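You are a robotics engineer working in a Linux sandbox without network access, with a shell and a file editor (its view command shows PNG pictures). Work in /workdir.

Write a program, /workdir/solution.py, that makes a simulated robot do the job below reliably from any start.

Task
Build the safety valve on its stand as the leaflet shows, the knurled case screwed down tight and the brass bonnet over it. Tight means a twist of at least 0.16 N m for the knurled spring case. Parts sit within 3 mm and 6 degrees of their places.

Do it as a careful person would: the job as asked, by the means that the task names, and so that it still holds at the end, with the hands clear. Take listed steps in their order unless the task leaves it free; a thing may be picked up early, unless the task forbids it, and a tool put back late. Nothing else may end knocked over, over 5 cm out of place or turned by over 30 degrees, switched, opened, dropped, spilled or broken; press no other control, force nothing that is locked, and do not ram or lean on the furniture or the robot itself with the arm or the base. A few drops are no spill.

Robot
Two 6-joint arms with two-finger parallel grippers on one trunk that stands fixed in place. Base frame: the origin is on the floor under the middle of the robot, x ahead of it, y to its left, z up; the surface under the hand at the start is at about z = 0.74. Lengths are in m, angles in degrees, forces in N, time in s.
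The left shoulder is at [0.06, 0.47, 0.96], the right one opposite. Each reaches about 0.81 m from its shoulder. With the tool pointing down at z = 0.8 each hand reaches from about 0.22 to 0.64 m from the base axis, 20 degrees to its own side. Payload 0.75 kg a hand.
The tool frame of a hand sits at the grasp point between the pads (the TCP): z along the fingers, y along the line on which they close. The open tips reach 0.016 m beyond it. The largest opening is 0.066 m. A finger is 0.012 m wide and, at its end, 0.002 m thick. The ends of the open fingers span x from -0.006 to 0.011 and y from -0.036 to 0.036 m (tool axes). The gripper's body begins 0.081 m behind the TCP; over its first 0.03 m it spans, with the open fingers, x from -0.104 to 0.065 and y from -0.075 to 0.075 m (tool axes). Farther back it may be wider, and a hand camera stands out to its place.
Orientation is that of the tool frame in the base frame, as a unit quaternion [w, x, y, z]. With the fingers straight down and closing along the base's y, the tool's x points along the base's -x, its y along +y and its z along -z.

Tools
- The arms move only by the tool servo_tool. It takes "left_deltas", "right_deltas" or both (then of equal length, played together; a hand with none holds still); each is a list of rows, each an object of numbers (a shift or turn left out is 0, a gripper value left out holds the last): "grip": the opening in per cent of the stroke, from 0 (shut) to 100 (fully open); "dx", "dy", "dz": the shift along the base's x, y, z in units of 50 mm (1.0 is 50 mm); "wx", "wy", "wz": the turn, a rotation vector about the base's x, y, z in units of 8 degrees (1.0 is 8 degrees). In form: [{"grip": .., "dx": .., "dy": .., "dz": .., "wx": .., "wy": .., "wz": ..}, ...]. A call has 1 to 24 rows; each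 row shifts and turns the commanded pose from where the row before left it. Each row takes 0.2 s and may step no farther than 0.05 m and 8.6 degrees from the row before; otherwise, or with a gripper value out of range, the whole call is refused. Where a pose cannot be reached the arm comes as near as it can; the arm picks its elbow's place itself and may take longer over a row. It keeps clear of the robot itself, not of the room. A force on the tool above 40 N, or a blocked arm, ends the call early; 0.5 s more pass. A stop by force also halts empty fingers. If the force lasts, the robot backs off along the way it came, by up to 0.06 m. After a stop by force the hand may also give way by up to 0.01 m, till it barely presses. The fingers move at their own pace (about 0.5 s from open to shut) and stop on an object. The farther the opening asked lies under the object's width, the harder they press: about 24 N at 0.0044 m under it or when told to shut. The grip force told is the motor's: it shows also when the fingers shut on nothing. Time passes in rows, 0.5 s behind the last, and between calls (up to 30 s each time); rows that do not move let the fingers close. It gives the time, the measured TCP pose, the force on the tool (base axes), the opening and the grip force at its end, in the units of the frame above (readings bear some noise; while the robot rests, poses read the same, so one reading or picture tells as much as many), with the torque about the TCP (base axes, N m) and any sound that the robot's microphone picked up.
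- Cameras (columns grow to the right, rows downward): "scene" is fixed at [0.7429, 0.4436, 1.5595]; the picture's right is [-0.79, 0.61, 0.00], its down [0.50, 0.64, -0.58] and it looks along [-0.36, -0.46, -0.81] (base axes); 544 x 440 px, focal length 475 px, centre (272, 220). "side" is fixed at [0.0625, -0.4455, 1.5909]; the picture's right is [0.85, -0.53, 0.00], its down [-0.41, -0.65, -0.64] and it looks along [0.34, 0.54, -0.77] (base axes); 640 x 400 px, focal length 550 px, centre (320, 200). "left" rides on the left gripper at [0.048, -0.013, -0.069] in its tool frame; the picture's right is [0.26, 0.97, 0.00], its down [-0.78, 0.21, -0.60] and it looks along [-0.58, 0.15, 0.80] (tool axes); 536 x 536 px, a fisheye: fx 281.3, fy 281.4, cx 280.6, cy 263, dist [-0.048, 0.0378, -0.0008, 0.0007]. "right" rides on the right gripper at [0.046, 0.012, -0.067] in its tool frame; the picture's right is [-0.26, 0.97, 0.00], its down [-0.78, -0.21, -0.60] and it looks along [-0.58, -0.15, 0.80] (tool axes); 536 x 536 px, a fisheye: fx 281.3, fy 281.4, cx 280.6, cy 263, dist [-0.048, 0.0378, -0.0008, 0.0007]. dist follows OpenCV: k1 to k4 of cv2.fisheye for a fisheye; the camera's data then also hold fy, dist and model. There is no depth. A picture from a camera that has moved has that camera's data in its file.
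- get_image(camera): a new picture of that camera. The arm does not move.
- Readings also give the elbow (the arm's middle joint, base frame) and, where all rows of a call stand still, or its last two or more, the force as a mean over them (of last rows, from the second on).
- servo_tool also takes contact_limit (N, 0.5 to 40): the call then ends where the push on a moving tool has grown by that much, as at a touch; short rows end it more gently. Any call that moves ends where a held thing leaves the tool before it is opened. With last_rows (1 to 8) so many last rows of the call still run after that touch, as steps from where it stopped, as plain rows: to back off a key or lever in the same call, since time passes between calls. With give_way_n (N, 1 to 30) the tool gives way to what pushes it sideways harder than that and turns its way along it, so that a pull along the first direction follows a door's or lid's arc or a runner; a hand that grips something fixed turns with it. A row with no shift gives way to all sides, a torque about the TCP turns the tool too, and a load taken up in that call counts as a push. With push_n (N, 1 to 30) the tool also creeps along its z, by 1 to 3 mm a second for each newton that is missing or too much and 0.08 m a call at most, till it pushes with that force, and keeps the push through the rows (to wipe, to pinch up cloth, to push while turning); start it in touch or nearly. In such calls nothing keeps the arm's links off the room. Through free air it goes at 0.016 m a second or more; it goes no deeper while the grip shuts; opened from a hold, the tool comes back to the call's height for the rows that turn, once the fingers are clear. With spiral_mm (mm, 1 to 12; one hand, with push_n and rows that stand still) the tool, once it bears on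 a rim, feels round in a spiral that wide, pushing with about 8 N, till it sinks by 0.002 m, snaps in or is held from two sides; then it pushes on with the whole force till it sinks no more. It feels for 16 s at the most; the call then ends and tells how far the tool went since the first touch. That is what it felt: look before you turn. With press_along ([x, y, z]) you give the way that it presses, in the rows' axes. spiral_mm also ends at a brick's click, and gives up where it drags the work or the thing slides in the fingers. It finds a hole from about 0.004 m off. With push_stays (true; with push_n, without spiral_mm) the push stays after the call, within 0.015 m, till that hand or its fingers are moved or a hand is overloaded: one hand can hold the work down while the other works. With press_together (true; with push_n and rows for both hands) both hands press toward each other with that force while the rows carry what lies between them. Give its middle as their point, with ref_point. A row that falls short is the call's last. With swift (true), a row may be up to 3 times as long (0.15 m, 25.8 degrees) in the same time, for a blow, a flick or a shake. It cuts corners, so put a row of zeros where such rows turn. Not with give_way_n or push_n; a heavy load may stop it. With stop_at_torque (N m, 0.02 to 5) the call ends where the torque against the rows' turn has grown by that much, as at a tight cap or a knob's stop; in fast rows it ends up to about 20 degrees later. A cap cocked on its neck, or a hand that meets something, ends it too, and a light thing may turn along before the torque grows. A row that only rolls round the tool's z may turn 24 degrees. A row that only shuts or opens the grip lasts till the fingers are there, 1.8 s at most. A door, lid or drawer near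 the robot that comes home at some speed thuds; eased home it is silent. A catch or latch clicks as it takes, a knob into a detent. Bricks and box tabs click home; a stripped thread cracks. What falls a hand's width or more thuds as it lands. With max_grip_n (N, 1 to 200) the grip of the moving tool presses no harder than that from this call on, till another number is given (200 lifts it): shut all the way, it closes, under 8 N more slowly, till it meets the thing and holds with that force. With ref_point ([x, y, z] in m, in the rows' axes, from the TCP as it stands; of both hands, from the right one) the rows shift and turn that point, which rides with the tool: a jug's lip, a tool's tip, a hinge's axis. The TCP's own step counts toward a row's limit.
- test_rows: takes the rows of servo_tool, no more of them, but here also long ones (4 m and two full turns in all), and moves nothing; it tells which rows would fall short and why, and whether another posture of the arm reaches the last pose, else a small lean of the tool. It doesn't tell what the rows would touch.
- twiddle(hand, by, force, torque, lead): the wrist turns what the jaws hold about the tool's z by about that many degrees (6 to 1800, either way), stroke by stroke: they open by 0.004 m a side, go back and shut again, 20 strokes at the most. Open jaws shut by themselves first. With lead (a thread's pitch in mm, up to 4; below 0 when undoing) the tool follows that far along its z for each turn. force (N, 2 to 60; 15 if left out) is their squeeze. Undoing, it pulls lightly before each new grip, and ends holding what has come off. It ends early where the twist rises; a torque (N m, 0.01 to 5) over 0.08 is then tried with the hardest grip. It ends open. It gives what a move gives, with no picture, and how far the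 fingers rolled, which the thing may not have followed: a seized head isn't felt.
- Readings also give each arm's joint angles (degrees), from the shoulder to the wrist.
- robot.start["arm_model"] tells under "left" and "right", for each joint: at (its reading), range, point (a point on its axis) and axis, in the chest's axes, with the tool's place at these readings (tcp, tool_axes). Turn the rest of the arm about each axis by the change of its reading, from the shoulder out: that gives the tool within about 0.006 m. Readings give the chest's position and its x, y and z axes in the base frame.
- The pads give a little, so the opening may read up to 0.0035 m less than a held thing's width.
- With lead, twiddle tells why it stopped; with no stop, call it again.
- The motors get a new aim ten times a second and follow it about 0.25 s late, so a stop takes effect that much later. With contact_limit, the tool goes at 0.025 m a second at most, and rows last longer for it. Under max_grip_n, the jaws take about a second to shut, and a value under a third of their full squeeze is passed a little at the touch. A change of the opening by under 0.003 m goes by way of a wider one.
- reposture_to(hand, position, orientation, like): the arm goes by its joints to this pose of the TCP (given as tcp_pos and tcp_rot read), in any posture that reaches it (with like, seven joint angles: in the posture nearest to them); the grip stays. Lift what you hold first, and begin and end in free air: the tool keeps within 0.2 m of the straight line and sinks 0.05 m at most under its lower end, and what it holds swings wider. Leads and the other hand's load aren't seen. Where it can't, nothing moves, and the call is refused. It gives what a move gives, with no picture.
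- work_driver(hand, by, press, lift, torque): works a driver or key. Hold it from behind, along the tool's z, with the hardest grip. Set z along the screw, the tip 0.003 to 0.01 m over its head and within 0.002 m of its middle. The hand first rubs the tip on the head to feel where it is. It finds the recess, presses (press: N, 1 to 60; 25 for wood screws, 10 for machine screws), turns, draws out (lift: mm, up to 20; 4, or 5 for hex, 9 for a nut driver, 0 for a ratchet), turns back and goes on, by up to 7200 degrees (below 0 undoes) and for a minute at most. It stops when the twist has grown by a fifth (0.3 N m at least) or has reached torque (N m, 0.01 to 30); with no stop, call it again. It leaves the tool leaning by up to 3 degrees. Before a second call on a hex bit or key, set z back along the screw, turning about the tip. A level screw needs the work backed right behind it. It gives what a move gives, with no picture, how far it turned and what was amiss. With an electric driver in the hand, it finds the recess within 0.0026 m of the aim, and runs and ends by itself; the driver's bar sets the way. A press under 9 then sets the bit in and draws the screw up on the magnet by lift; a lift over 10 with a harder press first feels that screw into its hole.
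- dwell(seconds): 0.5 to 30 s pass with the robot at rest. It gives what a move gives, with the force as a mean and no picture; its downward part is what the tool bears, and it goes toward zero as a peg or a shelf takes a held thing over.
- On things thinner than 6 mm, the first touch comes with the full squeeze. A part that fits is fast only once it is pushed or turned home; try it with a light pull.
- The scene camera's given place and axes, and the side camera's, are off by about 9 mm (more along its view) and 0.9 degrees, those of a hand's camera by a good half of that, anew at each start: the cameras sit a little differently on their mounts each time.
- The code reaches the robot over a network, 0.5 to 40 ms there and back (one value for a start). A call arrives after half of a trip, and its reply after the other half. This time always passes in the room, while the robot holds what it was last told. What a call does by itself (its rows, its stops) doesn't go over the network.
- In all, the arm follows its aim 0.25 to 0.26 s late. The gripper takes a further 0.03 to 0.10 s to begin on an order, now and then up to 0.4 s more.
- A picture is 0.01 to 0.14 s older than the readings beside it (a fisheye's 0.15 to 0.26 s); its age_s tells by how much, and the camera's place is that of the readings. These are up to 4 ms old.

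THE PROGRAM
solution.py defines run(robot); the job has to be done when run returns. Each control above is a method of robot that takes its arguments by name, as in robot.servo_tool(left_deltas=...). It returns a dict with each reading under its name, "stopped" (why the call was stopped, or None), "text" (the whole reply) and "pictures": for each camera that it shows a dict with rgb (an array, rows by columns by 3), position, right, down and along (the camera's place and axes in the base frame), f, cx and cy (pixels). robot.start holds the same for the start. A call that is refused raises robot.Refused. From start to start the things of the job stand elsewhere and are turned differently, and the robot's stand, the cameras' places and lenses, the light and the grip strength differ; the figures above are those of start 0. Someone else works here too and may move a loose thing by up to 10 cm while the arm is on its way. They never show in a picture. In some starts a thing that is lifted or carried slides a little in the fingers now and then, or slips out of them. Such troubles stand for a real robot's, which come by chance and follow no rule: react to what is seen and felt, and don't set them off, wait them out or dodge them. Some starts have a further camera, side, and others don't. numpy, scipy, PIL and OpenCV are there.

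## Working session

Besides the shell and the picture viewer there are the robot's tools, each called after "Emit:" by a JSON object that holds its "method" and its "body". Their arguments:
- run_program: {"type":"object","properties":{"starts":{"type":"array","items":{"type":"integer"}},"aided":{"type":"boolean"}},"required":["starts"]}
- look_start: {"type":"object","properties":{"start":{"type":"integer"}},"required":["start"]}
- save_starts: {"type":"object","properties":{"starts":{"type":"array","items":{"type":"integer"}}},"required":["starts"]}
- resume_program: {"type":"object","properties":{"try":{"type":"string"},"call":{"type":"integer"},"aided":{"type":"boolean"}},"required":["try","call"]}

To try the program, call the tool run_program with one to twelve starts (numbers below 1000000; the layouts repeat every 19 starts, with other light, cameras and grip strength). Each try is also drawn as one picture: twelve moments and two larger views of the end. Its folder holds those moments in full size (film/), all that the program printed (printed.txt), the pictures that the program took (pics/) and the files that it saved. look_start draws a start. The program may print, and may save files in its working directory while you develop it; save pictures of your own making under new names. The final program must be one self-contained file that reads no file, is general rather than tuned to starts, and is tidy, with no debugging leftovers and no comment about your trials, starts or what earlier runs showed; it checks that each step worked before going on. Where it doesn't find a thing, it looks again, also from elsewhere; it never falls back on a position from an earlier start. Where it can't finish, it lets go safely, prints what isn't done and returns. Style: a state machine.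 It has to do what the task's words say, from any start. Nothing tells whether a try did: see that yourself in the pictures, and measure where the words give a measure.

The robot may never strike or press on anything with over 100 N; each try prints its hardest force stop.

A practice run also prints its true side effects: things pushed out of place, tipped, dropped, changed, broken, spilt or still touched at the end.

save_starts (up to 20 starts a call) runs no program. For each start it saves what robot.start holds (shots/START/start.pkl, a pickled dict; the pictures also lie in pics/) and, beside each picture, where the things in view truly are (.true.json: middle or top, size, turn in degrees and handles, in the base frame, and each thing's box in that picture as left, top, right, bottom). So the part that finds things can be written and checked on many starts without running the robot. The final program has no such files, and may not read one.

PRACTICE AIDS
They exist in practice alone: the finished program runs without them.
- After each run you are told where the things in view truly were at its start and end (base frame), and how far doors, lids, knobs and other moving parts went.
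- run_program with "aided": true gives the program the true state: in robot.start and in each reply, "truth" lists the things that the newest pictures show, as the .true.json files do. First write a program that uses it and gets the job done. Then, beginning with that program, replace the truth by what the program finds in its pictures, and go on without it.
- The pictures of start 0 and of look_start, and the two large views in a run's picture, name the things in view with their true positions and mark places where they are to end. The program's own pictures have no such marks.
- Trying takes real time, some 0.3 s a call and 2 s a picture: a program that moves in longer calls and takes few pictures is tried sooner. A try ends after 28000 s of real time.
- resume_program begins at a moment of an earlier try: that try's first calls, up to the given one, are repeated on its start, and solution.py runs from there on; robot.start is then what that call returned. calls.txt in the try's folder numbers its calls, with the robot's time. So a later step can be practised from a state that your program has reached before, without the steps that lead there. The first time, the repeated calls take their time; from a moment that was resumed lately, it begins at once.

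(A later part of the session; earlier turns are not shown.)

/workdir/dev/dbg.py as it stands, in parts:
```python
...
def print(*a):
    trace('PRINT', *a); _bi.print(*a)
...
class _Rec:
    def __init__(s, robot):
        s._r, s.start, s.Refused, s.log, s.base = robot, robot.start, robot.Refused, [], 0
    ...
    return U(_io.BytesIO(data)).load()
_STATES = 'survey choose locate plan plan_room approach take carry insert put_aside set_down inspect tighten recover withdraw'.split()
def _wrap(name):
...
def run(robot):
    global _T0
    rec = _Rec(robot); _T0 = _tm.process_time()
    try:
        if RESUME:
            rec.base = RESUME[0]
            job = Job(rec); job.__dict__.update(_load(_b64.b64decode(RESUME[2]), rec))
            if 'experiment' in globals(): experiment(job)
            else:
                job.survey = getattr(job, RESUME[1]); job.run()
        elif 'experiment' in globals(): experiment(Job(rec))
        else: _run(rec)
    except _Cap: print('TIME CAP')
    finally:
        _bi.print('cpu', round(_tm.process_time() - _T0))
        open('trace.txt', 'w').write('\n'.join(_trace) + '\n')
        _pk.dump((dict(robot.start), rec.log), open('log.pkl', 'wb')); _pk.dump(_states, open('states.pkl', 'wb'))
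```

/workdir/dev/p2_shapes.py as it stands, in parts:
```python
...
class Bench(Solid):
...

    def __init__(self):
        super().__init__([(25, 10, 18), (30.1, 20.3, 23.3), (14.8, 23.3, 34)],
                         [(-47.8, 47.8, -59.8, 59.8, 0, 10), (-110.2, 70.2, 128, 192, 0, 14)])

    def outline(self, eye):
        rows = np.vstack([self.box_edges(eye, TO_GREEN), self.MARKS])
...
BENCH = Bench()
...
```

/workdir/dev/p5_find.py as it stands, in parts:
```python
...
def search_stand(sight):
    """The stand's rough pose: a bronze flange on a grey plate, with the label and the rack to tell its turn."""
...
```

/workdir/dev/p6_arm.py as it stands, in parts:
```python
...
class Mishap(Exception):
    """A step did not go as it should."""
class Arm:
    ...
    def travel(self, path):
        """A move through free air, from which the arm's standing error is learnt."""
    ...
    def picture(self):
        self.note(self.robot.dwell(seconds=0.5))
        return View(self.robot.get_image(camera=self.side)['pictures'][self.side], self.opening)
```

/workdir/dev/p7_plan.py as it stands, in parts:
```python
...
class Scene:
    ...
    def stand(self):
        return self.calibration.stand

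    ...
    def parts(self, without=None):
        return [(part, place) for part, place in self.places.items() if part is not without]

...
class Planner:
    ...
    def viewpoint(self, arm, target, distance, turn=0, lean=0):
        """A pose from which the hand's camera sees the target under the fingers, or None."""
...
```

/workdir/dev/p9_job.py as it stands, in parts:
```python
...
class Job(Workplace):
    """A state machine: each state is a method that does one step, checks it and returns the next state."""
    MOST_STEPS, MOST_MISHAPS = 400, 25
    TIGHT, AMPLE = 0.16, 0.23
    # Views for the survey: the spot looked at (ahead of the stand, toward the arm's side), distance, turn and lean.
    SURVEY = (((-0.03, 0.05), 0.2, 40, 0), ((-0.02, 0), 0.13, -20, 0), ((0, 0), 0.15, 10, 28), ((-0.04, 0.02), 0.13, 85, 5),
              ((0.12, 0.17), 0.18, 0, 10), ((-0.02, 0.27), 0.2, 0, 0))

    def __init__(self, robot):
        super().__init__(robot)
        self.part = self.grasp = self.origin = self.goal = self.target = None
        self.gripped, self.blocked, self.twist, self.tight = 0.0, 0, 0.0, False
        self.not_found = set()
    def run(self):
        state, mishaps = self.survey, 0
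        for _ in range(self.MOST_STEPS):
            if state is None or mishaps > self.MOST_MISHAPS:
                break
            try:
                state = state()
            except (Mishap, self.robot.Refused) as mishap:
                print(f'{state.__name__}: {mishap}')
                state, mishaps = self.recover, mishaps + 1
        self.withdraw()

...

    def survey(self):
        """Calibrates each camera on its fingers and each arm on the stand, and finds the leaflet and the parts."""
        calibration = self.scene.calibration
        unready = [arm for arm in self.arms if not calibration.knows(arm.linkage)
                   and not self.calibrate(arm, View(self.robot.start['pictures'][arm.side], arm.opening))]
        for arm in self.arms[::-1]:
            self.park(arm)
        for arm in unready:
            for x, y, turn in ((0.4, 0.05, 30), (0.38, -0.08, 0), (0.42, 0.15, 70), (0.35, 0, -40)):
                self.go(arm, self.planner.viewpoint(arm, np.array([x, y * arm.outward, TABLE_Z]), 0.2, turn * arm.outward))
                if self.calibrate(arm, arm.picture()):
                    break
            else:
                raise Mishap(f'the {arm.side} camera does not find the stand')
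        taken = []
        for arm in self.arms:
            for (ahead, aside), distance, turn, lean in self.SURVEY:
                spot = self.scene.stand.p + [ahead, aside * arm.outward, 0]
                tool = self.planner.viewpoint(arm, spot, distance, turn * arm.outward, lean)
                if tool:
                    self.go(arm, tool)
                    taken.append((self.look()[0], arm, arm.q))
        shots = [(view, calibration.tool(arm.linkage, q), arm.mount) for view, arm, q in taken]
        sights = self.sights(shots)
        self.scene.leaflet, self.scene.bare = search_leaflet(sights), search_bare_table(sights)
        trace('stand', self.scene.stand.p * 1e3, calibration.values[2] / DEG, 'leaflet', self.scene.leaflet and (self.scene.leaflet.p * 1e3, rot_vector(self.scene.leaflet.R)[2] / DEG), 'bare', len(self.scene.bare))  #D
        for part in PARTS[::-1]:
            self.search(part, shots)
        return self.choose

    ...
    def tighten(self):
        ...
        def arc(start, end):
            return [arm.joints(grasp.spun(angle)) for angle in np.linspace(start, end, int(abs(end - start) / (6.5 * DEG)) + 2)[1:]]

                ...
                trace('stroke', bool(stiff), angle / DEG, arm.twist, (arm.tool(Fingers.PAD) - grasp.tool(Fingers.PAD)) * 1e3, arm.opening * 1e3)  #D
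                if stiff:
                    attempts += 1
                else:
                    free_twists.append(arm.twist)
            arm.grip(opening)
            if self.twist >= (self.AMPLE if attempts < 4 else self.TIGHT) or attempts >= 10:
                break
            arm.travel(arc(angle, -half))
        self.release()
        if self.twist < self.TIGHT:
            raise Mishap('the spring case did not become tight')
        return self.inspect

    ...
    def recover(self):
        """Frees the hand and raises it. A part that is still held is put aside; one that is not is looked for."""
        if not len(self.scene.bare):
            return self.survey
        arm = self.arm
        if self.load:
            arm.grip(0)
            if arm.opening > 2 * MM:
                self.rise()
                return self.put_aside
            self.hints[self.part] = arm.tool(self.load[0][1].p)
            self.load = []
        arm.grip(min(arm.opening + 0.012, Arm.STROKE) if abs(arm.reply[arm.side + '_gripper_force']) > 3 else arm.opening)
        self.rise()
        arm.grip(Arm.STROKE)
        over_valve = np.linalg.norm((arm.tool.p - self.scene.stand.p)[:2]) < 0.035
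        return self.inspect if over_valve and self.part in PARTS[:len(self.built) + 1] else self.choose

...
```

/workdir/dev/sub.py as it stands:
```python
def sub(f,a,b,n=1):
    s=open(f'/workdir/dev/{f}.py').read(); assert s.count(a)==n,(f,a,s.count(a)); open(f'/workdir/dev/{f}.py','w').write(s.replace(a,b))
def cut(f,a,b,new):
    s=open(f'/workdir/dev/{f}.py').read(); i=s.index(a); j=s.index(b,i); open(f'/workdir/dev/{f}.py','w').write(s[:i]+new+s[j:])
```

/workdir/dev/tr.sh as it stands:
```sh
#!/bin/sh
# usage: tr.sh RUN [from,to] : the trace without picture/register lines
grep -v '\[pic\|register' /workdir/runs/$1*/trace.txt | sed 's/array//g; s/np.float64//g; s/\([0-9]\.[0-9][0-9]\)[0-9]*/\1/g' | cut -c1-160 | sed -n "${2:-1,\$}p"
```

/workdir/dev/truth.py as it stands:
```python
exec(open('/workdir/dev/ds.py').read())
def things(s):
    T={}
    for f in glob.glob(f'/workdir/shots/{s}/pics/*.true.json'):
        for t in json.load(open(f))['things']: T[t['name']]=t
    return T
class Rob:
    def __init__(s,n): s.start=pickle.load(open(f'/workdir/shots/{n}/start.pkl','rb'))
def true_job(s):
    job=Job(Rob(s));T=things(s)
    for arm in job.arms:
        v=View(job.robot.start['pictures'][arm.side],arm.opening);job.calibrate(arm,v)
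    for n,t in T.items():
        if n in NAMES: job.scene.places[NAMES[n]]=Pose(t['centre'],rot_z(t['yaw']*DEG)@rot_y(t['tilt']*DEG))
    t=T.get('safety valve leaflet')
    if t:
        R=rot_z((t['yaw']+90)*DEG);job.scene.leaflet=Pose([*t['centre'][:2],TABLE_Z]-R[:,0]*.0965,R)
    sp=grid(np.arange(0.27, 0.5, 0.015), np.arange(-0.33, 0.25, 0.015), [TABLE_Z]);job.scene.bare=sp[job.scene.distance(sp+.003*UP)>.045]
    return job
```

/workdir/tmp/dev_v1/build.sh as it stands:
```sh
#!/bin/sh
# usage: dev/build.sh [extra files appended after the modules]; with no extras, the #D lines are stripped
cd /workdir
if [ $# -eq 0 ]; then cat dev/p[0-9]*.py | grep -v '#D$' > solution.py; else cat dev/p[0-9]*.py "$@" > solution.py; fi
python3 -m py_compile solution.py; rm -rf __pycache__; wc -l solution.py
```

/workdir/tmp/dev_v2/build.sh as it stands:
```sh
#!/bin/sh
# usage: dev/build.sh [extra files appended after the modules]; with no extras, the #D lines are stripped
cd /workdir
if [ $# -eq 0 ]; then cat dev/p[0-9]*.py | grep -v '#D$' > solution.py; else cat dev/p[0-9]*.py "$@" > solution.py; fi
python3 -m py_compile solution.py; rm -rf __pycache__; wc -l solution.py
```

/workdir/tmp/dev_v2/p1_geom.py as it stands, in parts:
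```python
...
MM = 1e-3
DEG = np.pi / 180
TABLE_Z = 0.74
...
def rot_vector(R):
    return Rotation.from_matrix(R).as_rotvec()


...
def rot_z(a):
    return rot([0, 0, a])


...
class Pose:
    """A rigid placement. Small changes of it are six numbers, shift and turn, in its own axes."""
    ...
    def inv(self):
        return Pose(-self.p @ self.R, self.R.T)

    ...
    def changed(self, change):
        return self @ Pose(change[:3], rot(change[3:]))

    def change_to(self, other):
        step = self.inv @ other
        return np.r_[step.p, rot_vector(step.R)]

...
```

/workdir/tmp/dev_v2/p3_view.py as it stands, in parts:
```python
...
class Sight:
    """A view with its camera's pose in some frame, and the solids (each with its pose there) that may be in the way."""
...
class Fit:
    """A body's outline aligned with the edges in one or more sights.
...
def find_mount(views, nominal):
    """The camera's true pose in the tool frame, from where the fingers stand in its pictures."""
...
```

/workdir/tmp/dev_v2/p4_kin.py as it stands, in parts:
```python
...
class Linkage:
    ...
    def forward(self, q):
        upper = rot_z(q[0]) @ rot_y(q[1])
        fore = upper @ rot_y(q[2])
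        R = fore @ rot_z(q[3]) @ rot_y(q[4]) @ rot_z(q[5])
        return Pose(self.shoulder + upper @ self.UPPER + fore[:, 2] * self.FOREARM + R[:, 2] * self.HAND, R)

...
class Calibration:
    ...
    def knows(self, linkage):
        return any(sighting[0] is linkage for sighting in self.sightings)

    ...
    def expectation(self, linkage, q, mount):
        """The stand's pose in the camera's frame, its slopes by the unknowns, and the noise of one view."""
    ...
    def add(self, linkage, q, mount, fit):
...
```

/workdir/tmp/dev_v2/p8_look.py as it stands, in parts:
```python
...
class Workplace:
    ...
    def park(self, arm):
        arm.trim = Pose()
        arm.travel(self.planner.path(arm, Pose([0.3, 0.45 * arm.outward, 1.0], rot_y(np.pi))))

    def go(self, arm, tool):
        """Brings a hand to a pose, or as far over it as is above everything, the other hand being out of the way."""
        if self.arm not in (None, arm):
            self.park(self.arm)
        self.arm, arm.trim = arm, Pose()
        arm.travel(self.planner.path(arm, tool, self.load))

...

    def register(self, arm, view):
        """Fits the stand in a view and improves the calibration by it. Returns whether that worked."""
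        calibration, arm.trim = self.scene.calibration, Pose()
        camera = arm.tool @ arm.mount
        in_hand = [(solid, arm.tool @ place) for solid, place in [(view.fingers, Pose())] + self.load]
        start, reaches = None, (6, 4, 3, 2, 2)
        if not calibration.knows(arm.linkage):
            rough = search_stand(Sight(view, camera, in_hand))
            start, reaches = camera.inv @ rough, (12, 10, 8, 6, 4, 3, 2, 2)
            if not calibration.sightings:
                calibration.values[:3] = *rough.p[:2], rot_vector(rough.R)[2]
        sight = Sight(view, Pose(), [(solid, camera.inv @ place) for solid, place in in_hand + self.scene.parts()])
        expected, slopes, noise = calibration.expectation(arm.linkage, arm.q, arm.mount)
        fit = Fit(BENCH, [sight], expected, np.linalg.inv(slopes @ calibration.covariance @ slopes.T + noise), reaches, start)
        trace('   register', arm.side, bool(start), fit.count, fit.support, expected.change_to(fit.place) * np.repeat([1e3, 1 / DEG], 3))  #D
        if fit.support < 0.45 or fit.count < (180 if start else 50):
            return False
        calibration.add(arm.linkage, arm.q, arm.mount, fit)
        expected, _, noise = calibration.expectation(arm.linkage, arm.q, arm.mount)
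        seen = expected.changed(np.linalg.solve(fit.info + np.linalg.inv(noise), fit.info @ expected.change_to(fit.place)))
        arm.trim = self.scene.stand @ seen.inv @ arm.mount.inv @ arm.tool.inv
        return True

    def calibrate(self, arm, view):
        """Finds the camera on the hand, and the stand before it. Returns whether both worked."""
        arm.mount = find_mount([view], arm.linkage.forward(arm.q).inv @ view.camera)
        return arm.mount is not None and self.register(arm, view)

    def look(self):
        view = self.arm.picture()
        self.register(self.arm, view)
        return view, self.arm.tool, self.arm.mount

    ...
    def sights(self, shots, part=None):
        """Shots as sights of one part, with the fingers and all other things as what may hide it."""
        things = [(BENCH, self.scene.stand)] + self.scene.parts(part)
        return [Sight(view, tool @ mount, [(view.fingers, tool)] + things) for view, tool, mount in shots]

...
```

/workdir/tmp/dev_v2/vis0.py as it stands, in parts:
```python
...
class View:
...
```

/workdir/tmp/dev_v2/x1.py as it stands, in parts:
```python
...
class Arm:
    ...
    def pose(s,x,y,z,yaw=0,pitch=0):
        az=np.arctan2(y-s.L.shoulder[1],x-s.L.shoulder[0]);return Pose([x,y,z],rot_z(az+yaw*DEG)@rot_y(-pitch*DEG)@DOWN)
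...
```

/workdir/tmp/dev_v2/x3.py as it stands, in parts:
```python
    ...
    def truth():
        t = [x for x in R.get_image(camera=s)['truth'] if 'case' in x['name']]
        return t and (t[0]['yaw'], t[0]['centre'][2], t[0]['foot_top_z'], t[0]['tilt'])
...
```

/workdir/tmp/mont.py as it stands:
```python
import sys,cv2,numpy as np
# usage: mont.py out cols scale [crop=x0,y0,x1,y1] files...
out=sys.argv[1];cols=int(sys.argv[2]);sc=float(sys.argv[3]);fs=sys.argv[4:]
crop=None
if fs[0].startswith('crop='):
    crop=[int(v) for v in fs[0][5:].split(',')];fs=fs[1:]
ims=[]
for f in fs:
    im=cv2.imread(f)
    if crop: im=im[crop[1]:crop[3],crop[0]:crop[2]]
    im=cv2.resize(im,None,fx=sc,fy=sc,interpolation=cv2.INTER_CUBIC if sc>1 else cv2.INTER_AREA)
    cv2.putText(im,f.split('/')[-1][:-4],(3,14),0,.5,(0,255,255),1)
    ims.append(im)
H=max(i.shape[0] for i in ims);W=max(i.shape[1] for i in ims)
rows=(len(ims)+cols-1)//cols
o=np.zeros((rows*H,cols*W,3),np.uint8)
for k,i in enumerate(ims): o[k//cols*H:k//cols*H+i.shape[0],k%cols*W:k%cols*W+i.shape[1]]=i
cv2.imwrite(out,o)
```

```bash
cd /workdir; sed -n 1,32p runs/018_start12/trace.txt | grep -v '\[pic' | cut -c1-150; python3 tmp/mont.py tmp/a.png 2 1 shots/12/pics/000_right.png shots/12/pics/000_left.png
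```

```text
== survey call 0  t=0 cpu=0
   register right True 462 0.48 [-1.95 -2.85 -5.16  2.3   2.73 -3.53]
   register left True 359 0.10 [-11.59  -5.15   0.64  -1.37   0.85  -3.87]
   register left True 410 0.00 [-36.42 -27.75  40.85 -13.59  40.11  66.48]
   register left True 458 0.06 [-38.21  31.27 -26.78   1.87  -2.02  -1.39]
   register left True 468 0.40 [-16.18  19.51   2.03   0.81   7.36 177.22]
   register left True 468 0.46 [-14.42  21.96  -6.4   -1.55   2.83 179.09]
   register right False 457 0.01 [ 0.45 -1.28  0.14 -0.1   0.02 -0.01]
   register right False 405 0.02 [-0.18  1.32 -0.14  0.1  -0.08  0.01]
   register right False 420 0.01 [ 2.14  1.19 -0.35 -0.21 -0.03  0.  ]
   register right False 297 0.03 [ 0.54  0.49  0.15  0.03  0.01 -0.  ]
   register right False 270 0.03 [ 0.28 -0.57 -0.41 -0.   -0.03  0.03]
   register right False 147 0.00 [0. 0. 0. 0. 0. 0.]
   register left False 466 0.04 [ 1.86  0.94 -0.24 -0.04 -0.03 -0.02]
   register left False 406 0.07 [ 0.16 -0.84  0.13 -0.05 -0.02 -0.03]
   register left False 435 0.04 [ 1.64  2.77 -1.2   0.4   0.36  0.24]
   register left False 338 0.06 [-0.65  0.67  0.64  0.15  0.02  0.02]
```

View /workdir/tmp/a.png

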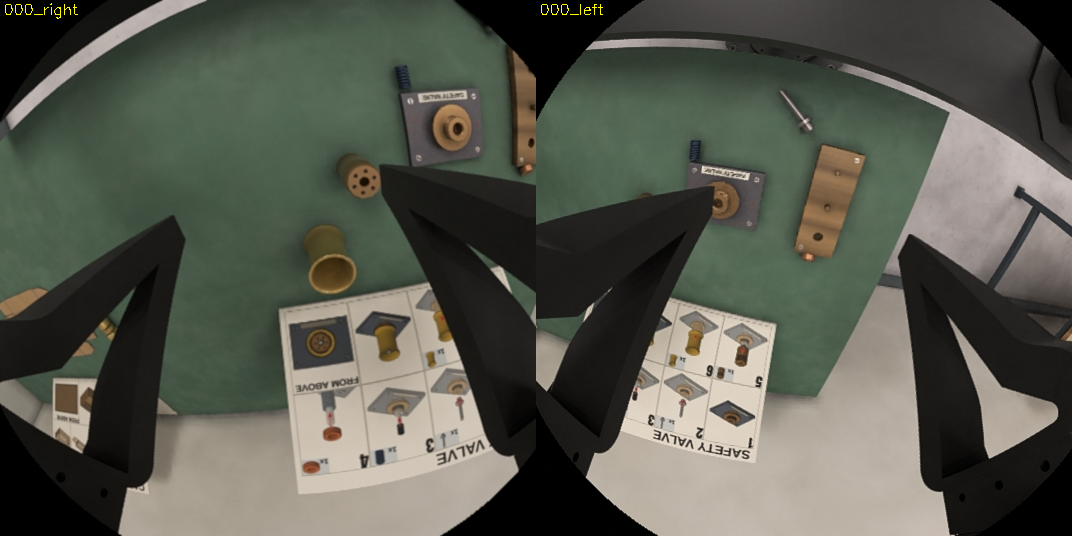

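Emit:
{"method": "save_starts", "body": {"starts": [19,20,21,22,23,24,25,26,27,28,29,30,31,32,33,34,35,36,37]}}

```text
shots/19: start.pkl, pics/000_scene.true.json, pics/000_right.true.json, pics/000_left.true.json, pics/000_side.true.json
shots/20: start.pkl, pics/000_scene.true.json, pics/000_right.true.json, pics/000_left.true.json, pics/000_side.true.json
shots/21: start.pkl, pics/000_scene.true.json, pics/000_right.true.json, pics/000_left.true.json, pics/000_side.true.json
shots/22: start.pkl, pics/000_scene.true.json, pics/000_right.true.json, pics/000_left.true.json, pics/000_side.true.json
shots/23: start.pkl, pics/000_scene.true.json, pics/000_right.true.json, pics/000_left.true.json, pics/000_side.true.json
shots/24: start.pkl, pics/000_scene.true.json, pics/000_right.true.json, pics/000_left.true.json, pics/000_side.true.json
shots/25: start.pkl, pics/000_scene.true.json, pics/000_right.true.json, pics/000_left.true.json, pics/000_side.true.json
shots/26: start.pkl, pics/000_scene.true.json, pics/000_right.true.json, pics/000_left.true.json, pics/000_side.true.json
shots/27: start.pkl, pics/000_scene.true.json, pics/000_right.true.json, pics/000_left.true.json, pics/000_side.true.json
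shots/28: start.pkl, pics/000_scene.true.json, pics/000_right.true.json, pics/000_left.true.json, pics/000_side.true.json
shots/29: start.pkl, pics/000_scene.true.json, pics/000_right.true.json, pics/000_left.true.json, pics/000_side.true.json
shots/30: start.pkl, pics/000_scene.true.json, pics/000_right.true.json, pics/000_left.true.json, pics/000_side.true.json
shots/31: start.pkl, pics/000_scene.true.json, pics/000_right.true.json, pics/000_left.true.json, pics/000_side.true.json
shots/32: start.pkl, pics/000_scene.true.json, pics/000_right.true.json, pics/000_left.true.json, pics/000_side.true.json
shots/33: start.pkl, pics/000_scene.true.json, pics/000_right.true.json, pics/000_left.true.json, pics/000_side.true.json
shots/34: start.pkl, pics/000_scene.true.json, pics/000_right.true.json, pics/000_left.true.json, pics/000_side.true.json
shots/35: start.pkl, pics/000_scene.true.json, pics/000_right.true.json, pics/000_left.true.json, pics/000_side.true.json
shots/36: start.pkl, pics/000_scene.true.json, pics/000_right.true.json, pics/000_left.true.json, pics/000_side.true.json
shots/37: start.pkl, pics/000_scene.true.json, pics/000_right.true.json, pics/000_left.true.json, pics/000_side.true.json
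```

```bash
cd /workdir; cat > tmp/t.py <<'E'
exec(open('/workdir/dev/truth.py').read())
ims=[]
for s in map(int,sys.argv[1:]):
    o=[]
    for k in (0,1):
        job=Job(Rob(s));arm=job.arms[k];got=[]
        def trace(*a): got.append(a)
        v=View(job.robot.start['pictures'][arm.side],arm.opening);t0=time.time();ok=job.calibrate(arm,v)
        a=got[0] if got else (0,0,0,0,0.,0)
        o.append(f'{arm.side} {ok} n{a[3]} s{a[4]:.2f} {job.scene.stand.p[:2]*1e3} {job.scene.calibration.values[2]/DEG:.1f} {time.time()-t0:.1f}s')
    print(s,' | '.join(o),flush=True)
E
(python3 tmp/t.py $(seq 0 18) > tmp/o1 & python3 tmp/t.py $(seq 19 37) > tmp/o2; wait); cat tmp/o1 tmp/o2
```

```text
0 right False n307 s0.17 [476. 120.] 137.5 0.5s | left True n412 s0.75 [450.2   76.19] 1.8 0.5s
1 right False n431 s0.23 [612.  -4.] 97.5 0.5s | left True n468 s0.72 [399.97 126.39] -2.2 0.6s
2 right True n367 s0.78 [346.26  30.22] 2.3 0.5s | left True n468 s0.71 [361.28  29.61] -0.5 0.6s
3 right False n321 s0.07 [200. 164.] -107.5 0.6s | left True n434 s0.67 [453.32  70.17] -0.7 0.5s
4 right True n303 s0.86 [416.79  22.28] -3.1 0.6s | left True n368 s0.72 [408.36  33.93] 1.7 0.6s
5 right True n279 s0.81 [406.81  22.58] 0.6 0.5s | left True n430 s0.77 [410.86  31.18] -1.5 0.5s
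6 right True n452 s0.78 [409.11 -77.9 ] 1.7 0.5s | left True n468 s0.66 [396.25 -75.35] -1.9 0.4s
7 right False n468 s0.03 [ 204. -324.] -110.0 0.5s | left True n423 s0.71 [449.86  71.7 ] -2.7 0.4s
8 right True n349 s0.79 [423.13 -83.41] -4.7 0.5s | left True n256 s0.59 [403.46 -74.48] 1.1 0.5s
9 right True n422 s0.81 [405.86 -66.47] 0.7 0.5s | left True n413 s0.71 [409.85 -84.01] 3.1 0.4s
10 right True n378 s0.81 [403.89 -26.89] 1.4 0.4s | left True n378 s0.63 [399.47 -27.95] -2.1 0.5s
11 right True n453 s0.78 [351.86 -25.33] 2.2 0.4s | left True n468 s0.66 [351.46 -24.71] -2.9 0.4s
12 right True n462 s0.48 [391.16  36.48] -178.4 0.4s | left True n394 s0.72 [397.82  23.54] 0.3 0.4s
13 right True n431 s0.76 [ 406.33 -128.07] 0.6 0.4s | left True n372 s0.65 [ 420.75 -119.89] 5.3 0.4s
14 right True n376 s0.81 [363.31 -27.32] -2.1 0.4s | left True n468 s0.63 [370.55 -16.57] 5.1 0.4s
15 right True n322 s0.72 [409.29  21.18] -2.7 0.4s | left True n456 s0.73 [399.66  20.75] -1.9 0.4s
16 right True n385 s0.82 [406.84  21.54] -0.7 0.4s | left True n454 s0.74 [407.54  29.56] 0.0 0.4s
17 right True n345 s0.78 [ 404.43 -126.01] -0.7 0.4s | left True n405 s0.67 [ 382.63 -137.87] -4.6 0.4s
18 right True n296 s0.78 [399.39  29.56] 2.0 0.3s | left False n431 s0.04 [320. 344.] 165.0 0.4s
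19 right False n468 s0.03 [ 204. -348.] -120.0 0.5s | left True n427 s0.81 [449.93  77.57] 1.7 0.5s
20 right False n256 s0.17 [428. 104.] 155.0 0.5s | left True n468 s0.66 [399.5  126.03] -2.5 0.5s
21 right True n409 s0.73 [342.01  28.74] 2.3 0.6s | left True n468 s0.69 [362.    30.04] -0.6 0.5s
22 right False n468 s0.02 [ 200. -324.] -65.0 0.5s | left True n402 s0.74 [452.12  73.55] -0.9 0.5s
23 right True n385 s0.79 [415.92  18.53] -3.0 0.5s | left True n459 s0.64 [407.41  32.86] 1.7 0.5s
24 right True n346 s0.69 [407.57  22.39] 0.7 0.5s | left True n422 s0.70 [409.09  30.8 ] -1.2 0.5s
25 right True n461 s0.80 [406.58 -78.2 ] 1.8 0.6s | left True n331 s0.63 [396.83 -76.67] -1.8 0.5s
26 right True n296 s0.80 [449.28  79.53] -0.0 0.5s | left True n424 s0.75 [454.28  71.66] -2.7 0.5s
27 right True n348 s0.78 [417.72 -87.35] -4.7 0.5s | left True n427 s0.67 [405.43 -71.12] 1.1 0.4s
28 right True n398 s0.79 [407.91 -65.61] 0.7 0.5s | left True n343 s0.67 [414.33 -85.06] 3.1 0.5s
29 right True n249 s0.81 [403.   -26.46] 0.9 0.4s | left True n379 s0.69 [399.11 -28.36] -2.5 0.5s
30 right True n436 s0.76 [349.15 -25.75] 2.1 0.5s | left True n468 s0.66 [350.38 -25.95] -3.2 0.5s
31 right False n145 s0.77 [416.  28.] 2.5 0.5s | left True n468 s0.63 [399.74  23.8 ] 0.4 0.5s
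32 right True n287 s0.71 [ 402.62 -129.62] 0.4 0.5s | left True n433 s0.65 [ 418.27 -119.86] 5.3 0.4s
33 right True n380 s0.76 [359.38 -32.11] -2.0 0.4s | left True n452 s0.65 [376.74 -21.92] 5.1 0.4s
34 right True n377 s0.80 [410.33  25.92] -2.9 0.4s | left True n424 s0.73 [399.3   22.38] -2.0 0.4s
35 right True n456 s0.47 [406.88  23.42] 179.2 0.4s | left True n439 s0.78 [407.7  29.4] -0.2 0.4s
36 right True n341 s0.80 [ 404.24 -126.84] -0.7 0.4s | left True n431 s0.70 [ 382.54 -137.62] -4.6 0.4s
37 right True n323 s0.85 [402.04  29.61] 2.1 0.4s | left True n434 s0.74 [402.73  28.81] -0.7 0.3s
```

```bash
cd /workdir; python3 - <<'E'
exec(open('dev/sub.py').read())
sub('p4_kin','''    def __init__(self):
        self.values, self.sightings''','''    def __init__(self):
        self.forget()

    def forget(self):
        self.values, self.sightings''')
cut('p8_look','    def register(self','    def look(self):','''    def fit_stand(self, arm, view, start=None):
        """Fits the stand in a view, from where it is expected or from a rough pose."""
        calibration, camera = self.scene.calibration, arm.tool @ arm.mount
        in_hand = [(solid, arm.tool @ place) for solid, place in [(view.fingers, Pose())] + self.load]
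        sight = Sight(view, Pose(), [(solid, camera.inv @ place) for solid, place in in_hand + self.scene.parts()])
        if start and not calibration.sightings:
            calibration.values[:3] = *start.p[:2], rot_vector(start.R)[2]
        expected, slopes, noise = calibration.expectation(arm.linkage, arm.q, arm.mount)
        prior = np.linalg.inv(slopes @ calibration.covariance @ slopes.T + noise)
        fit = Fit(BENCH, [sight], expected, prior, (12, 10, 8) * bool(start) + (6, 4, 3, 2, 2), start and camera.inv @ start)
        trace('   register', arm.side, bool(start), fit.count, fit.support, expected.change_to(fit.place) * np.repeat([1e3, 1 / DEG], 3))  #D
        return fit

    def register(self, arm, view):
        """Improves the calibration by the stand in a view, and trims the tool's pose to it. Returns whether that worked."""
        calibration, arm.trim = self.scene.calibration, Pose()
        fit = self.fit_stand(arm, view)
        if fit.support < 0.45 or fit.count < 50:
            return False
        calibration.add(arm.linkage, arm.q, arm.mount, fit)
        expected, _, noise = calibration.expectation(arm.linkage, arm.q, arm.mount)
        seen = expected.changed(np.linalg.solve(fit.info + np.linalg.inv(noise), fit.info @ expected.change_to(fit.place)))
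        arm.trim = self.scene.stand @ seen.inv @ arm.mount.inv @ arm.tool.inv
        return True

    def calibrate(self, arm, view):
        """Finds the camera on the hand, and the stand before it. Returns whether both worked."""
        arm.mount, arm.trim = find_mount([view], arm.linkage.forward(arm.q).inv @ view.camera), Pose()
        if not arm.mount:
            return False
        rough = search_stand(Sight(view, arm.tool @ arm.mount, [(view.fingers, arm.tool)]))
        rough = max((rough, rough @ Pose(R=rot_z(np.pi))), key=lambda start: self.fit_stand(arm, view, start).support)
        fit = self.fit_stand(arm, view, rough)
        if fit.support < 0.56 or fit.count < 180:
            return False
        self.scene.calibration.add(arm.linkage, arm.q, arm.mount, fit)
        return True

''')
cut('p9_job','    def survey(self):','        sights = self.sights(shots)','''    def begin(self):
        """Calibrates the cameras and the arms on the pictures of the start, and takes the hands aside."""
        for arm in self.arms[::-1]:
            self.calibrate(arm, View(self.robot.start['pictures'][arm.side], arm.opening))
        for arm in self.arms[::-1]:
            self.park(arm)
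        return self.find_stand

    def find_stand(self):
        """Takes each camera that has not yet seen the stand over the table till it does."""
        calibration = self.scene.calibration
        for arm in self.arms:
            spots = [self.scene.stand.p] * 2 * bool(calibration.sightings) + list(self.MIDDLE * [1, arm.outward, 1])
            for spot, turn in zip(spots, (30, -20, 70, 0, -50, 50)):
                tool = self.planner.viewpoint(arm, spot, 0.18, turn * arm.outward)
                if tool and not calibration.knows(arm.linkage):
                    self.go(arm, tool)
                    self.calibrate(arm, arm.picture())
            if not calibration.knows(arm.linkage):
                calibration.forget()
                raise Mishap(f'the {arm.side} camera does not find the stand')
        return self.survey

    def survey(self):
        """Looks over the table with both hands, which also refines the calibration, and finds the leaflet and the parts."""
        calibration, taken = self.scene.calibration, []
        for arm in self.arms:
            sightings = len(calibration.sightings)
            for (ahead, aside), distance, turn, lean in self.SURVEY:
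                spot = self.scene.stand.p + [ahead, aside * arm.outward, 0]
                tool = self.planner.viewpoint(arm, spot, distance, turn * arm.outward, lean)
                if tool:
                    self.go(arm, tool)
                    taken.append((self.look()[0], arm, arm.q))
            if len(calibration.sightings) < sightings + 2:
                calibration.forget()
                raise Mishap(f'the {arm.side} camera does not see the stand where it was found')
        shots = [(view, calibration.tool(arm.linkage, q), arm.mount) for view, arm, q in taken]
''')
sub('p9_job','state, mishaps = self.survey, 0','state, mishaps = self.begin, 0')
sub('p9_job','''        if not len(self.scene.bare):
            return self.survey
''','''        if not self.part:
            return self.find_stand
''')
sub('p9_job','''    # Views for the survey''','''    MIDDLE = np.array([(0.4, 0.05, TABLE_Z), (0.38, -0.08, TABLE_Z), (0.42, 0.18, TABLE_Z), (0.33, 0, TABLE_Z)])
    # Views for the survey''')
sub('p9_job','''            arm.travel(arc(angle, -half))
''','''            arm.travel(arc(angle, -half))
            if abs(arm.tool.p[2] - grasp.tool.p[2]) > 3 * MM:
                arm.travel([arm.aim])
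''')
sub('dbg',"'survey choose","'begin find_stand survey choose")
sub('dbg',"job.survey = getattr","job.begin = getattr")
E
sed -i 's/a=got\[0\] if got/a=got[-1] if got/' tmp/t.py; python3 tmp/t.py 12 35 31 8 0; dev/build.sh dev/dbg.py
```

```text
12 right True n315 s0.84 [394.55  35.44] 1.5 0.7s | left True n394 s0.72 [397.82  23.54] 0.3 0.6s
35 right True n306 s0.82 [407.17  22.76] -0.5 0.7s | left True n439 s0.78 [407.7  29.4] -0.2 0.6s
31 right False n145 s0.77 [416.  28.] 2.5 0.6s | left True n468 s0.63 [399.74  23.8 ] 0.4 0.6s
8 right True n349 s0.79 [423.13 -83.41] -4.7 0.6s | left False n98 s0.71 [ 404. -100.] 180.0 0.5s
0 right False n184 s0.33 [476. 120.] -42.5 0.4s | left True n412 s0.75 [450.2   76.19] 1.8 0.5s
1794 solution.py
```

Emit:
{"method": "run_program", "body": {"starts": [12], "aided": true}}

```text
start 12: the program ran to its end; ended at 659 s after 407 calls; force stops 0; side effects: none; picture: runs/020_start12/film.png
truly, at the start (base frame, m): valve spindle middle [0.256, 0.106, 0.749], turned -42.0 degrees; valve spring middle [0.337, -0.027, 0.748], turned 91.0 degrees; spring collar middle [0.484, 0.18, 0.751], turned -5.0 degrees; brass bonnet middle [0.537, -0.169, 0.778], turned -56.0 degrees; knurled spring case middle [0.441, -0.114, 0.77], turned 44.0 degrees; safety valve leaflet middle [0.746, -0.061, 0.873], turned -95.0 degrees
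truly, at the end (base frame, m): valve spindle middle [0.405, 0.026, 0.8], turned 9.0 degrees; valve spring middle [0.405, 0.026, 0.796], turned -33.0 degrees; spring collar middle [0.406, 0.026, 0.816], turned -77.0 degrees; brass bonnet middle [0.406, 0.026, 0.802], turned -28.0 degrees; knurled spring case middle [0.405, 0.025, 0.795], turned 53.0 degrees; steam whistle middle [0.575, -0.615, 0.754], turned -82.0 degrees
truly, parts that move: card box left front ear turns from 90 (shut) to 0 (open) degrees: 0 at the start, 0 to 0 on the way, 0 at the end
The valve is built; the case holds 0.26 N m.
cpu 72
```

```bash
cd /workdir; dev/tr.sh 019_start12
```

```text
grep: /workdir/runs/019_start12*/trace.txt: No such file or directory
```

```bash
cd /workdir; dev/tr.sh 020_start12
```

```text
== begin call 0  t=0 cpu=0
== find_stand call 2  t=7 cpu=1
== survey call 2  t=7 cpu=1
stand [400.85  27.81 740.  ] 0.30 leaflet (([652., -40., 740.]), (-3.00)) bare 388
search bonnet 0.84 (([ 534.24, -166.27,  778.64]), ([-0.,  0.,  1.]))
search spring case 0.88 (([ 437.7 , -110.84,  770.45]), ([-0.,  0.,  1.]))
search collar 0.79 (([479.24, 183.01, 750.67]), ([0.75, 0.  , 0.66]))
search spring 0.76 (([333.3 , -24.34, 747.95]), ([ 1.  ,  0.02, -0.  ]))
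search spindle 0.70 (([251.48, 107.19, 748.26]), ([-0.63, -0.77, -0.14]))
== locate call 39 spindle t=62 cpu=40
search spindle 0.70 (([250.65, 108.  , 748.94]), ([-0.64, -0.75, -0.14]))
search spindle 0.78 (([250.54, 107.88, 749.02]), ([-0.64, -0.75, -0.14]))
== plan call 57 spindle t=118 cpu=44
plan direct inf
plan relay 9.40
plan spindle left [-0.87  0.    0.5 ] 27.00 [-53.19  31.76 111.17 -36.78  36.03 106.74] goal [ 315.   -105.    748.99] [ 0.5  -0.86 -0.14]
remeasure spindle 0.70 116 0.70 [ 1.33 -1.08 -0.05] 3.26
descend -0.44 [-0.6  -1.09 37.53]
remeasure spindle 0.57 110 0.57 [-0.45  0.41 -0.05] 0.73
descend -0.46 [-0.69  0.25 31.53]
descend -0.54 [-0.68  0.2  -0.56]
take [8.44 0.37 6.74] [-0.87 -0.    0.5 ] width 7.70 9.00 29.80
hold 0.87 [ 0.86 -0.19 -0.63] [-0.07  0.23 -0.12] width 7.70
== carry call 77 spindle t=158 cpu=61
hold 0.92 [ 0.19  0.02 -0.06] [ 0.03 -0.15  0.06] width 7.70
== set_down call 80 spindle t=163 cpu=61
set down 0.26
== plan call 87 spindle t=174 cpu=62
plan direct 7.55
plan spindle right [ 0.79  0.   -0.62] 27.00 [  35.56   41.02  106.01   62.27   50.99 -136.65] goal [400.77  27.87 800.  ] [0. 0. 1.]
remeasure spindle 0.81 79 0.81 [-1.26 -0.81 -0.  ] 0.21
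descend -0.59 [ 0.28 -0.14 34.78]
remeasure spindle 0.82 93 0.82 [-0.13  0.08 -0.05] 0.06
descend 1.48 [ 0.18 -0.03 30.84]
descend -0.00 [ 0.73  0.79 -0.08]
take [-1.99 -0.5  14.53] [ 0.79  0.   -0.62] width 7.90 9.00 30.30
hold 0.31 [-0.62  0.14  0.27] [-0.2   0.18 -0.25] width 7.80
== put_aside call 111 spindle t=206 cpu=62
aside [ 315. -105.  776.] [0. 0. 1.]
hold 0.45 [-0.45  0.09  0.18] [-0.19  0.08 -0.24] width 7.80
== set_down call 114 spindle t=212 cpu=62
set down 0.41
== plan call 121 spindle t=224 cpu=63
plan direct 1.14
plan spindle right [-0.34  0.   -0.94] 27.00 [ 50.22  26.9  110.43  22.83  29.04 -61.89] goal [400.65  27.74 800.  ] [0. 0. 1.]
remeasure spindle 0.85 77 0.85 [ 0.09  1.17 -0.02] 0.13
descend -0.14 [ 1.56 -1.12 51.64]
remeasure spindle 0.84 82 0.84 [ 0.2  -0.12 -0.07] 0.10
descend 0.37 [-0.81  0.45 46.12]
descend -1.18 [-0.41  0.09 -1.24]
take [ 4.79 -0.4  15.31] [-0.36 -0.   -0.93] width 7.80 9.00 30.00
hold 0.68 [ 0.31 -0.14 -0.61] [-0.42  0.2   0.16] width 7.80
== carry call 139 spindle t=244 cpu=63
hold 0.56 [ 0.09  0.08 -0.23] [-0.19 -0.08  0.08] width 7.80
== insert call 142 spindle t=248 cpu=63
hold 0.68 [ 0.02  0.08 -0.91] [-0.09 -0.07  0.03] width 7.80
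centred True [-0.58  0.92 16.53] [0.27 0.13 0.  ]
seated [0.38 0.39 0.93] [-1.6, -2.2, 4.2] 7.80
== inspect call 160 spindle t=266 cpu=64
inspect spindle 0.89 (([-0.12,  0.17,  0.69]), (0.36))
== plan call 163 spring t=268 cpu=64
plan direct 6.13
plan spring left [ 0.79  0.   -0.62] 34.20 [ -74.46   53.09   72.94   47.45   52.2  -104.72] goal [400.67  27.8  796.  ] [0. 0. 1.]
remeasure spring 0.87 60 0.87 [0.71 0.06 0.13] 0.16
descend 0.74 [-0.66  0.37 28.9 ]
remeasure spring 0.80 60 0.80 [-0.42 -0.06  0.01] 0.32
descend -0.37 [-0.34  1.1  21.78]
descend -0.10 [ 0.85 -0.44 -0.19]
take [-1.39 -0.41 13.79] [ 0.78 -0.   -0.62] width 15.60 16.20 30.10
hold 0.89 [-0.64  0.07 -0.69] [-0.96  0.49 -1.17] width 15.60
== carry call 183 spring t=296 cpu=65
hold 0.94 [-0.01 -0.11 -0.19] [-0.5  -0.32 -0.59] width 15.60
== insert call 187 spring t=304 cpu=65
centred True [-0.22  0.36 60.69] [-0.26 -0.23  0.  ]
seated [ 0.98  0.08 -0.49] [-2.0, 3.2, 5.6] 15.60
== inspect call 196 spring t=316 cpu=65
inspect spring 0.96 (([ 0.54, -0.23, -0.73]), (2.01))
== plan call 199 collar t=322 cpu=66
plan direct 2.77
plan collar left [-0.5   0.   -0.87] 40.60 [-30.79  59.87  51.79  -9.29  82.86 -28.79] goal [400.69  27.76 815.6 ] [0. 0. 1.]
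remeasure collar 0.84 58 0.84 [-0.42 -0.2  -0.2 ] 3.74
descend 2.41 [ 0.63 -0.08 37.63]
remeasure collar 0.80 57 0.80 [-0.18  0.17  0.97] 0.66
descend -0.63 [-1.6   0.46 28.56]
descend -0.11 [-1.86  1.   -0.08]
take [ 2.99 -0.37  9.51] [-0.52 -0.01 -0.86] width 22.00 22.60 29.60
hold 0.82 [ 0.63 -0.    0.63] [ 0.05 -0.11 -0.03] width 22.00
== carry call 217 collar t=344 cpu=66
hold 0.75 [-0.02  0.02  0.12] [ 0.18 -0.11 -0.11] width 22.00
== insert call 220 collar t=349 cpu=67
centred True [-0.29  0.41 29.08] [0.26 0.01 0.  ]
seated [ 0.41 -0.02  0.04] [0.4, 0.5, 3.3] 22.00
== inspect call 227 collar t=357 cpu=67
inspect collar 0.87 (([0.02, 0.68, 0.33]), (1.79))
== plan call 230 spring case t=360 cpu=67
plan direct 1.03
plan spring case right [-0.34  0.   -0.94] 57.80 [ 43.33  34.83  94.58   2.02  30.21 -12.6 ] goal [400.67  27.75 800.7 ] [0. 0. 1.]
remeasure spring case 0.85 126 0.85 [-0.61 -0.34  0.04] 0.20
descend 0.24 [-0.8  -0.23 38.89]
remeasure spring case 0.86 130 0.86 [ 0.02 -0.13  0.17] 0.03
descend 0.05 [-0.63 -0.68 32.68]
descend -0.30 [-0.32 -0.06 -0.37]
take [ 5.39 -0.33 24.21] [-0.36  0.01 -0.93] width 39.30 39.80 29.90
hold 0.89 [ 0.25 -0.18 -0.9 ] [ 0.17  0.91 -0.06] width 39.30
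== carry call 247 spring case t=383 cpu=68
hold 0.89 [ 0.08  0.02 -0.11] [ 0.04  0.06 -0.01] width 39.30
== insert call 250 spring case t=386 cpu=68
hold 0.89 [-0.01  0.01  0.04] [-0.06 -0.05  0.02] width 39.30
centred True [ 0.13  0.44 14.68] [ 0.06 -0.24  0.  ]
seated [-0.17 -0.14  0.11] [-2.0, -2.5, 5.9] 39.30
== inspect call 261 spring case t=399 cpu=69
inspect spring case 0.87 (([-0.54, -0.38,  5.97]), (0.81))
== tighten call 264 spring case t=401 cpu=69
screwing left [ 0.  0. -1.] [-52.73  50.84  54.12   0.03  73.41 -52.77] [-52.86  50.43  54.92   0.03  72.73  67.1 ]
descend -0.59 [-0.65  0.89 -0.59]
stroke False 60.13 0.06 [ 0.04  0.28 -1.63] 39.50
stroke False 60.06 0.07 [-0.12 -0.25  4.1 ] 39.50
stroke False 59.77 0.10 [-0.38 -0.27  7.38] 39.30
stroke False 59.58 0.05 [-0.13  0.03  1.29] 39.50
stroke False 59.68 0.05 [0.22 0.49 1.84] 39.30
stroke False 59.99 0.06 [-0.24  0.1   0.7 ] 39.40
stroke False 59.57 0.09 [ 0.49  0.91 12.59] 39.40
stroke False 59.99 0.07 [0.2  0.5  1.62] 39.20
stroke False 59.69 0.05 [0.38 0.89 0.11] 39.40
stroke False 60.18 0.07 [-0.33 -0.57  9.33] 39.30
stroke False 60.06 0.05 [-0.13  0.07  1.72] 39.30
   [stopped 351 stopped in row 17 (left hand): the torque grew by the amount asked; the commanded pose is now the measured one ]
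stroke True 43.01 -0.15 [0.58 1.83 0.72] 39.10
wrench 0.07 [0.12 0.17 0.16 0.21 0.26 0.27] 0.26
== inspect call 364 spring case t=606 cpu=70
inspect spring case 0.90 (([-0.47,  0.15,  0.02]), (0.35))
== plan call 367 bonnet t=609 cpu=71
plan direct 1.31
plan bonnet right [-0.34  0.   -0.94] 66.00 [33.57 42.79 81.46 -3.64 35.1   0.42] goal [400.68  27.89 802.3 ] [0. 0. 1.]
remeasure bonnet 0.89 102 0.89 [-0.4   0.2   0.05] 0.08
descend -1.96 [ 0.42 -0.12 63.49]
remeasure bonnet 0.87 105 0.87 [-0.14  0.07  0.17] 0.01
descend -1.16 [-0.27  0.04 58.29]
descend -0.56 [-0.47 -0.88 -0.55]
take [1.21 0.02 5.38] [-0.35  0.01 -0.94] width 48.10 48.03 29.70
hold 0.80 [-0.21  0.1  -1.09] [ 0.79  0.43 -0.28] width 48.10
== carry call 390 bonnet t=637 cpu=71
hold 0.81 [-0.01 -0.02  0.  ] [-0.09 -0.03  0.03] width 48.10
== insert call 393 bonnet t=640 cpu=72
centred True [ 0.41  0.22 67.75] [ 0.06 -0.18  0.  ]
seated [0.74 1.19 0.4 ] [-0.4, 0.0, 3.0] 48.10
== inspect call 403 bonnet t=652 cpu=72
inspect bonnet 0.82 (([ 0.78,  1.34, -0.22]), (0.38))
== withdraw call 406 bonnet t=655 cpu=72
PRINT The valve is built; the case holds 0.26 N m.
```

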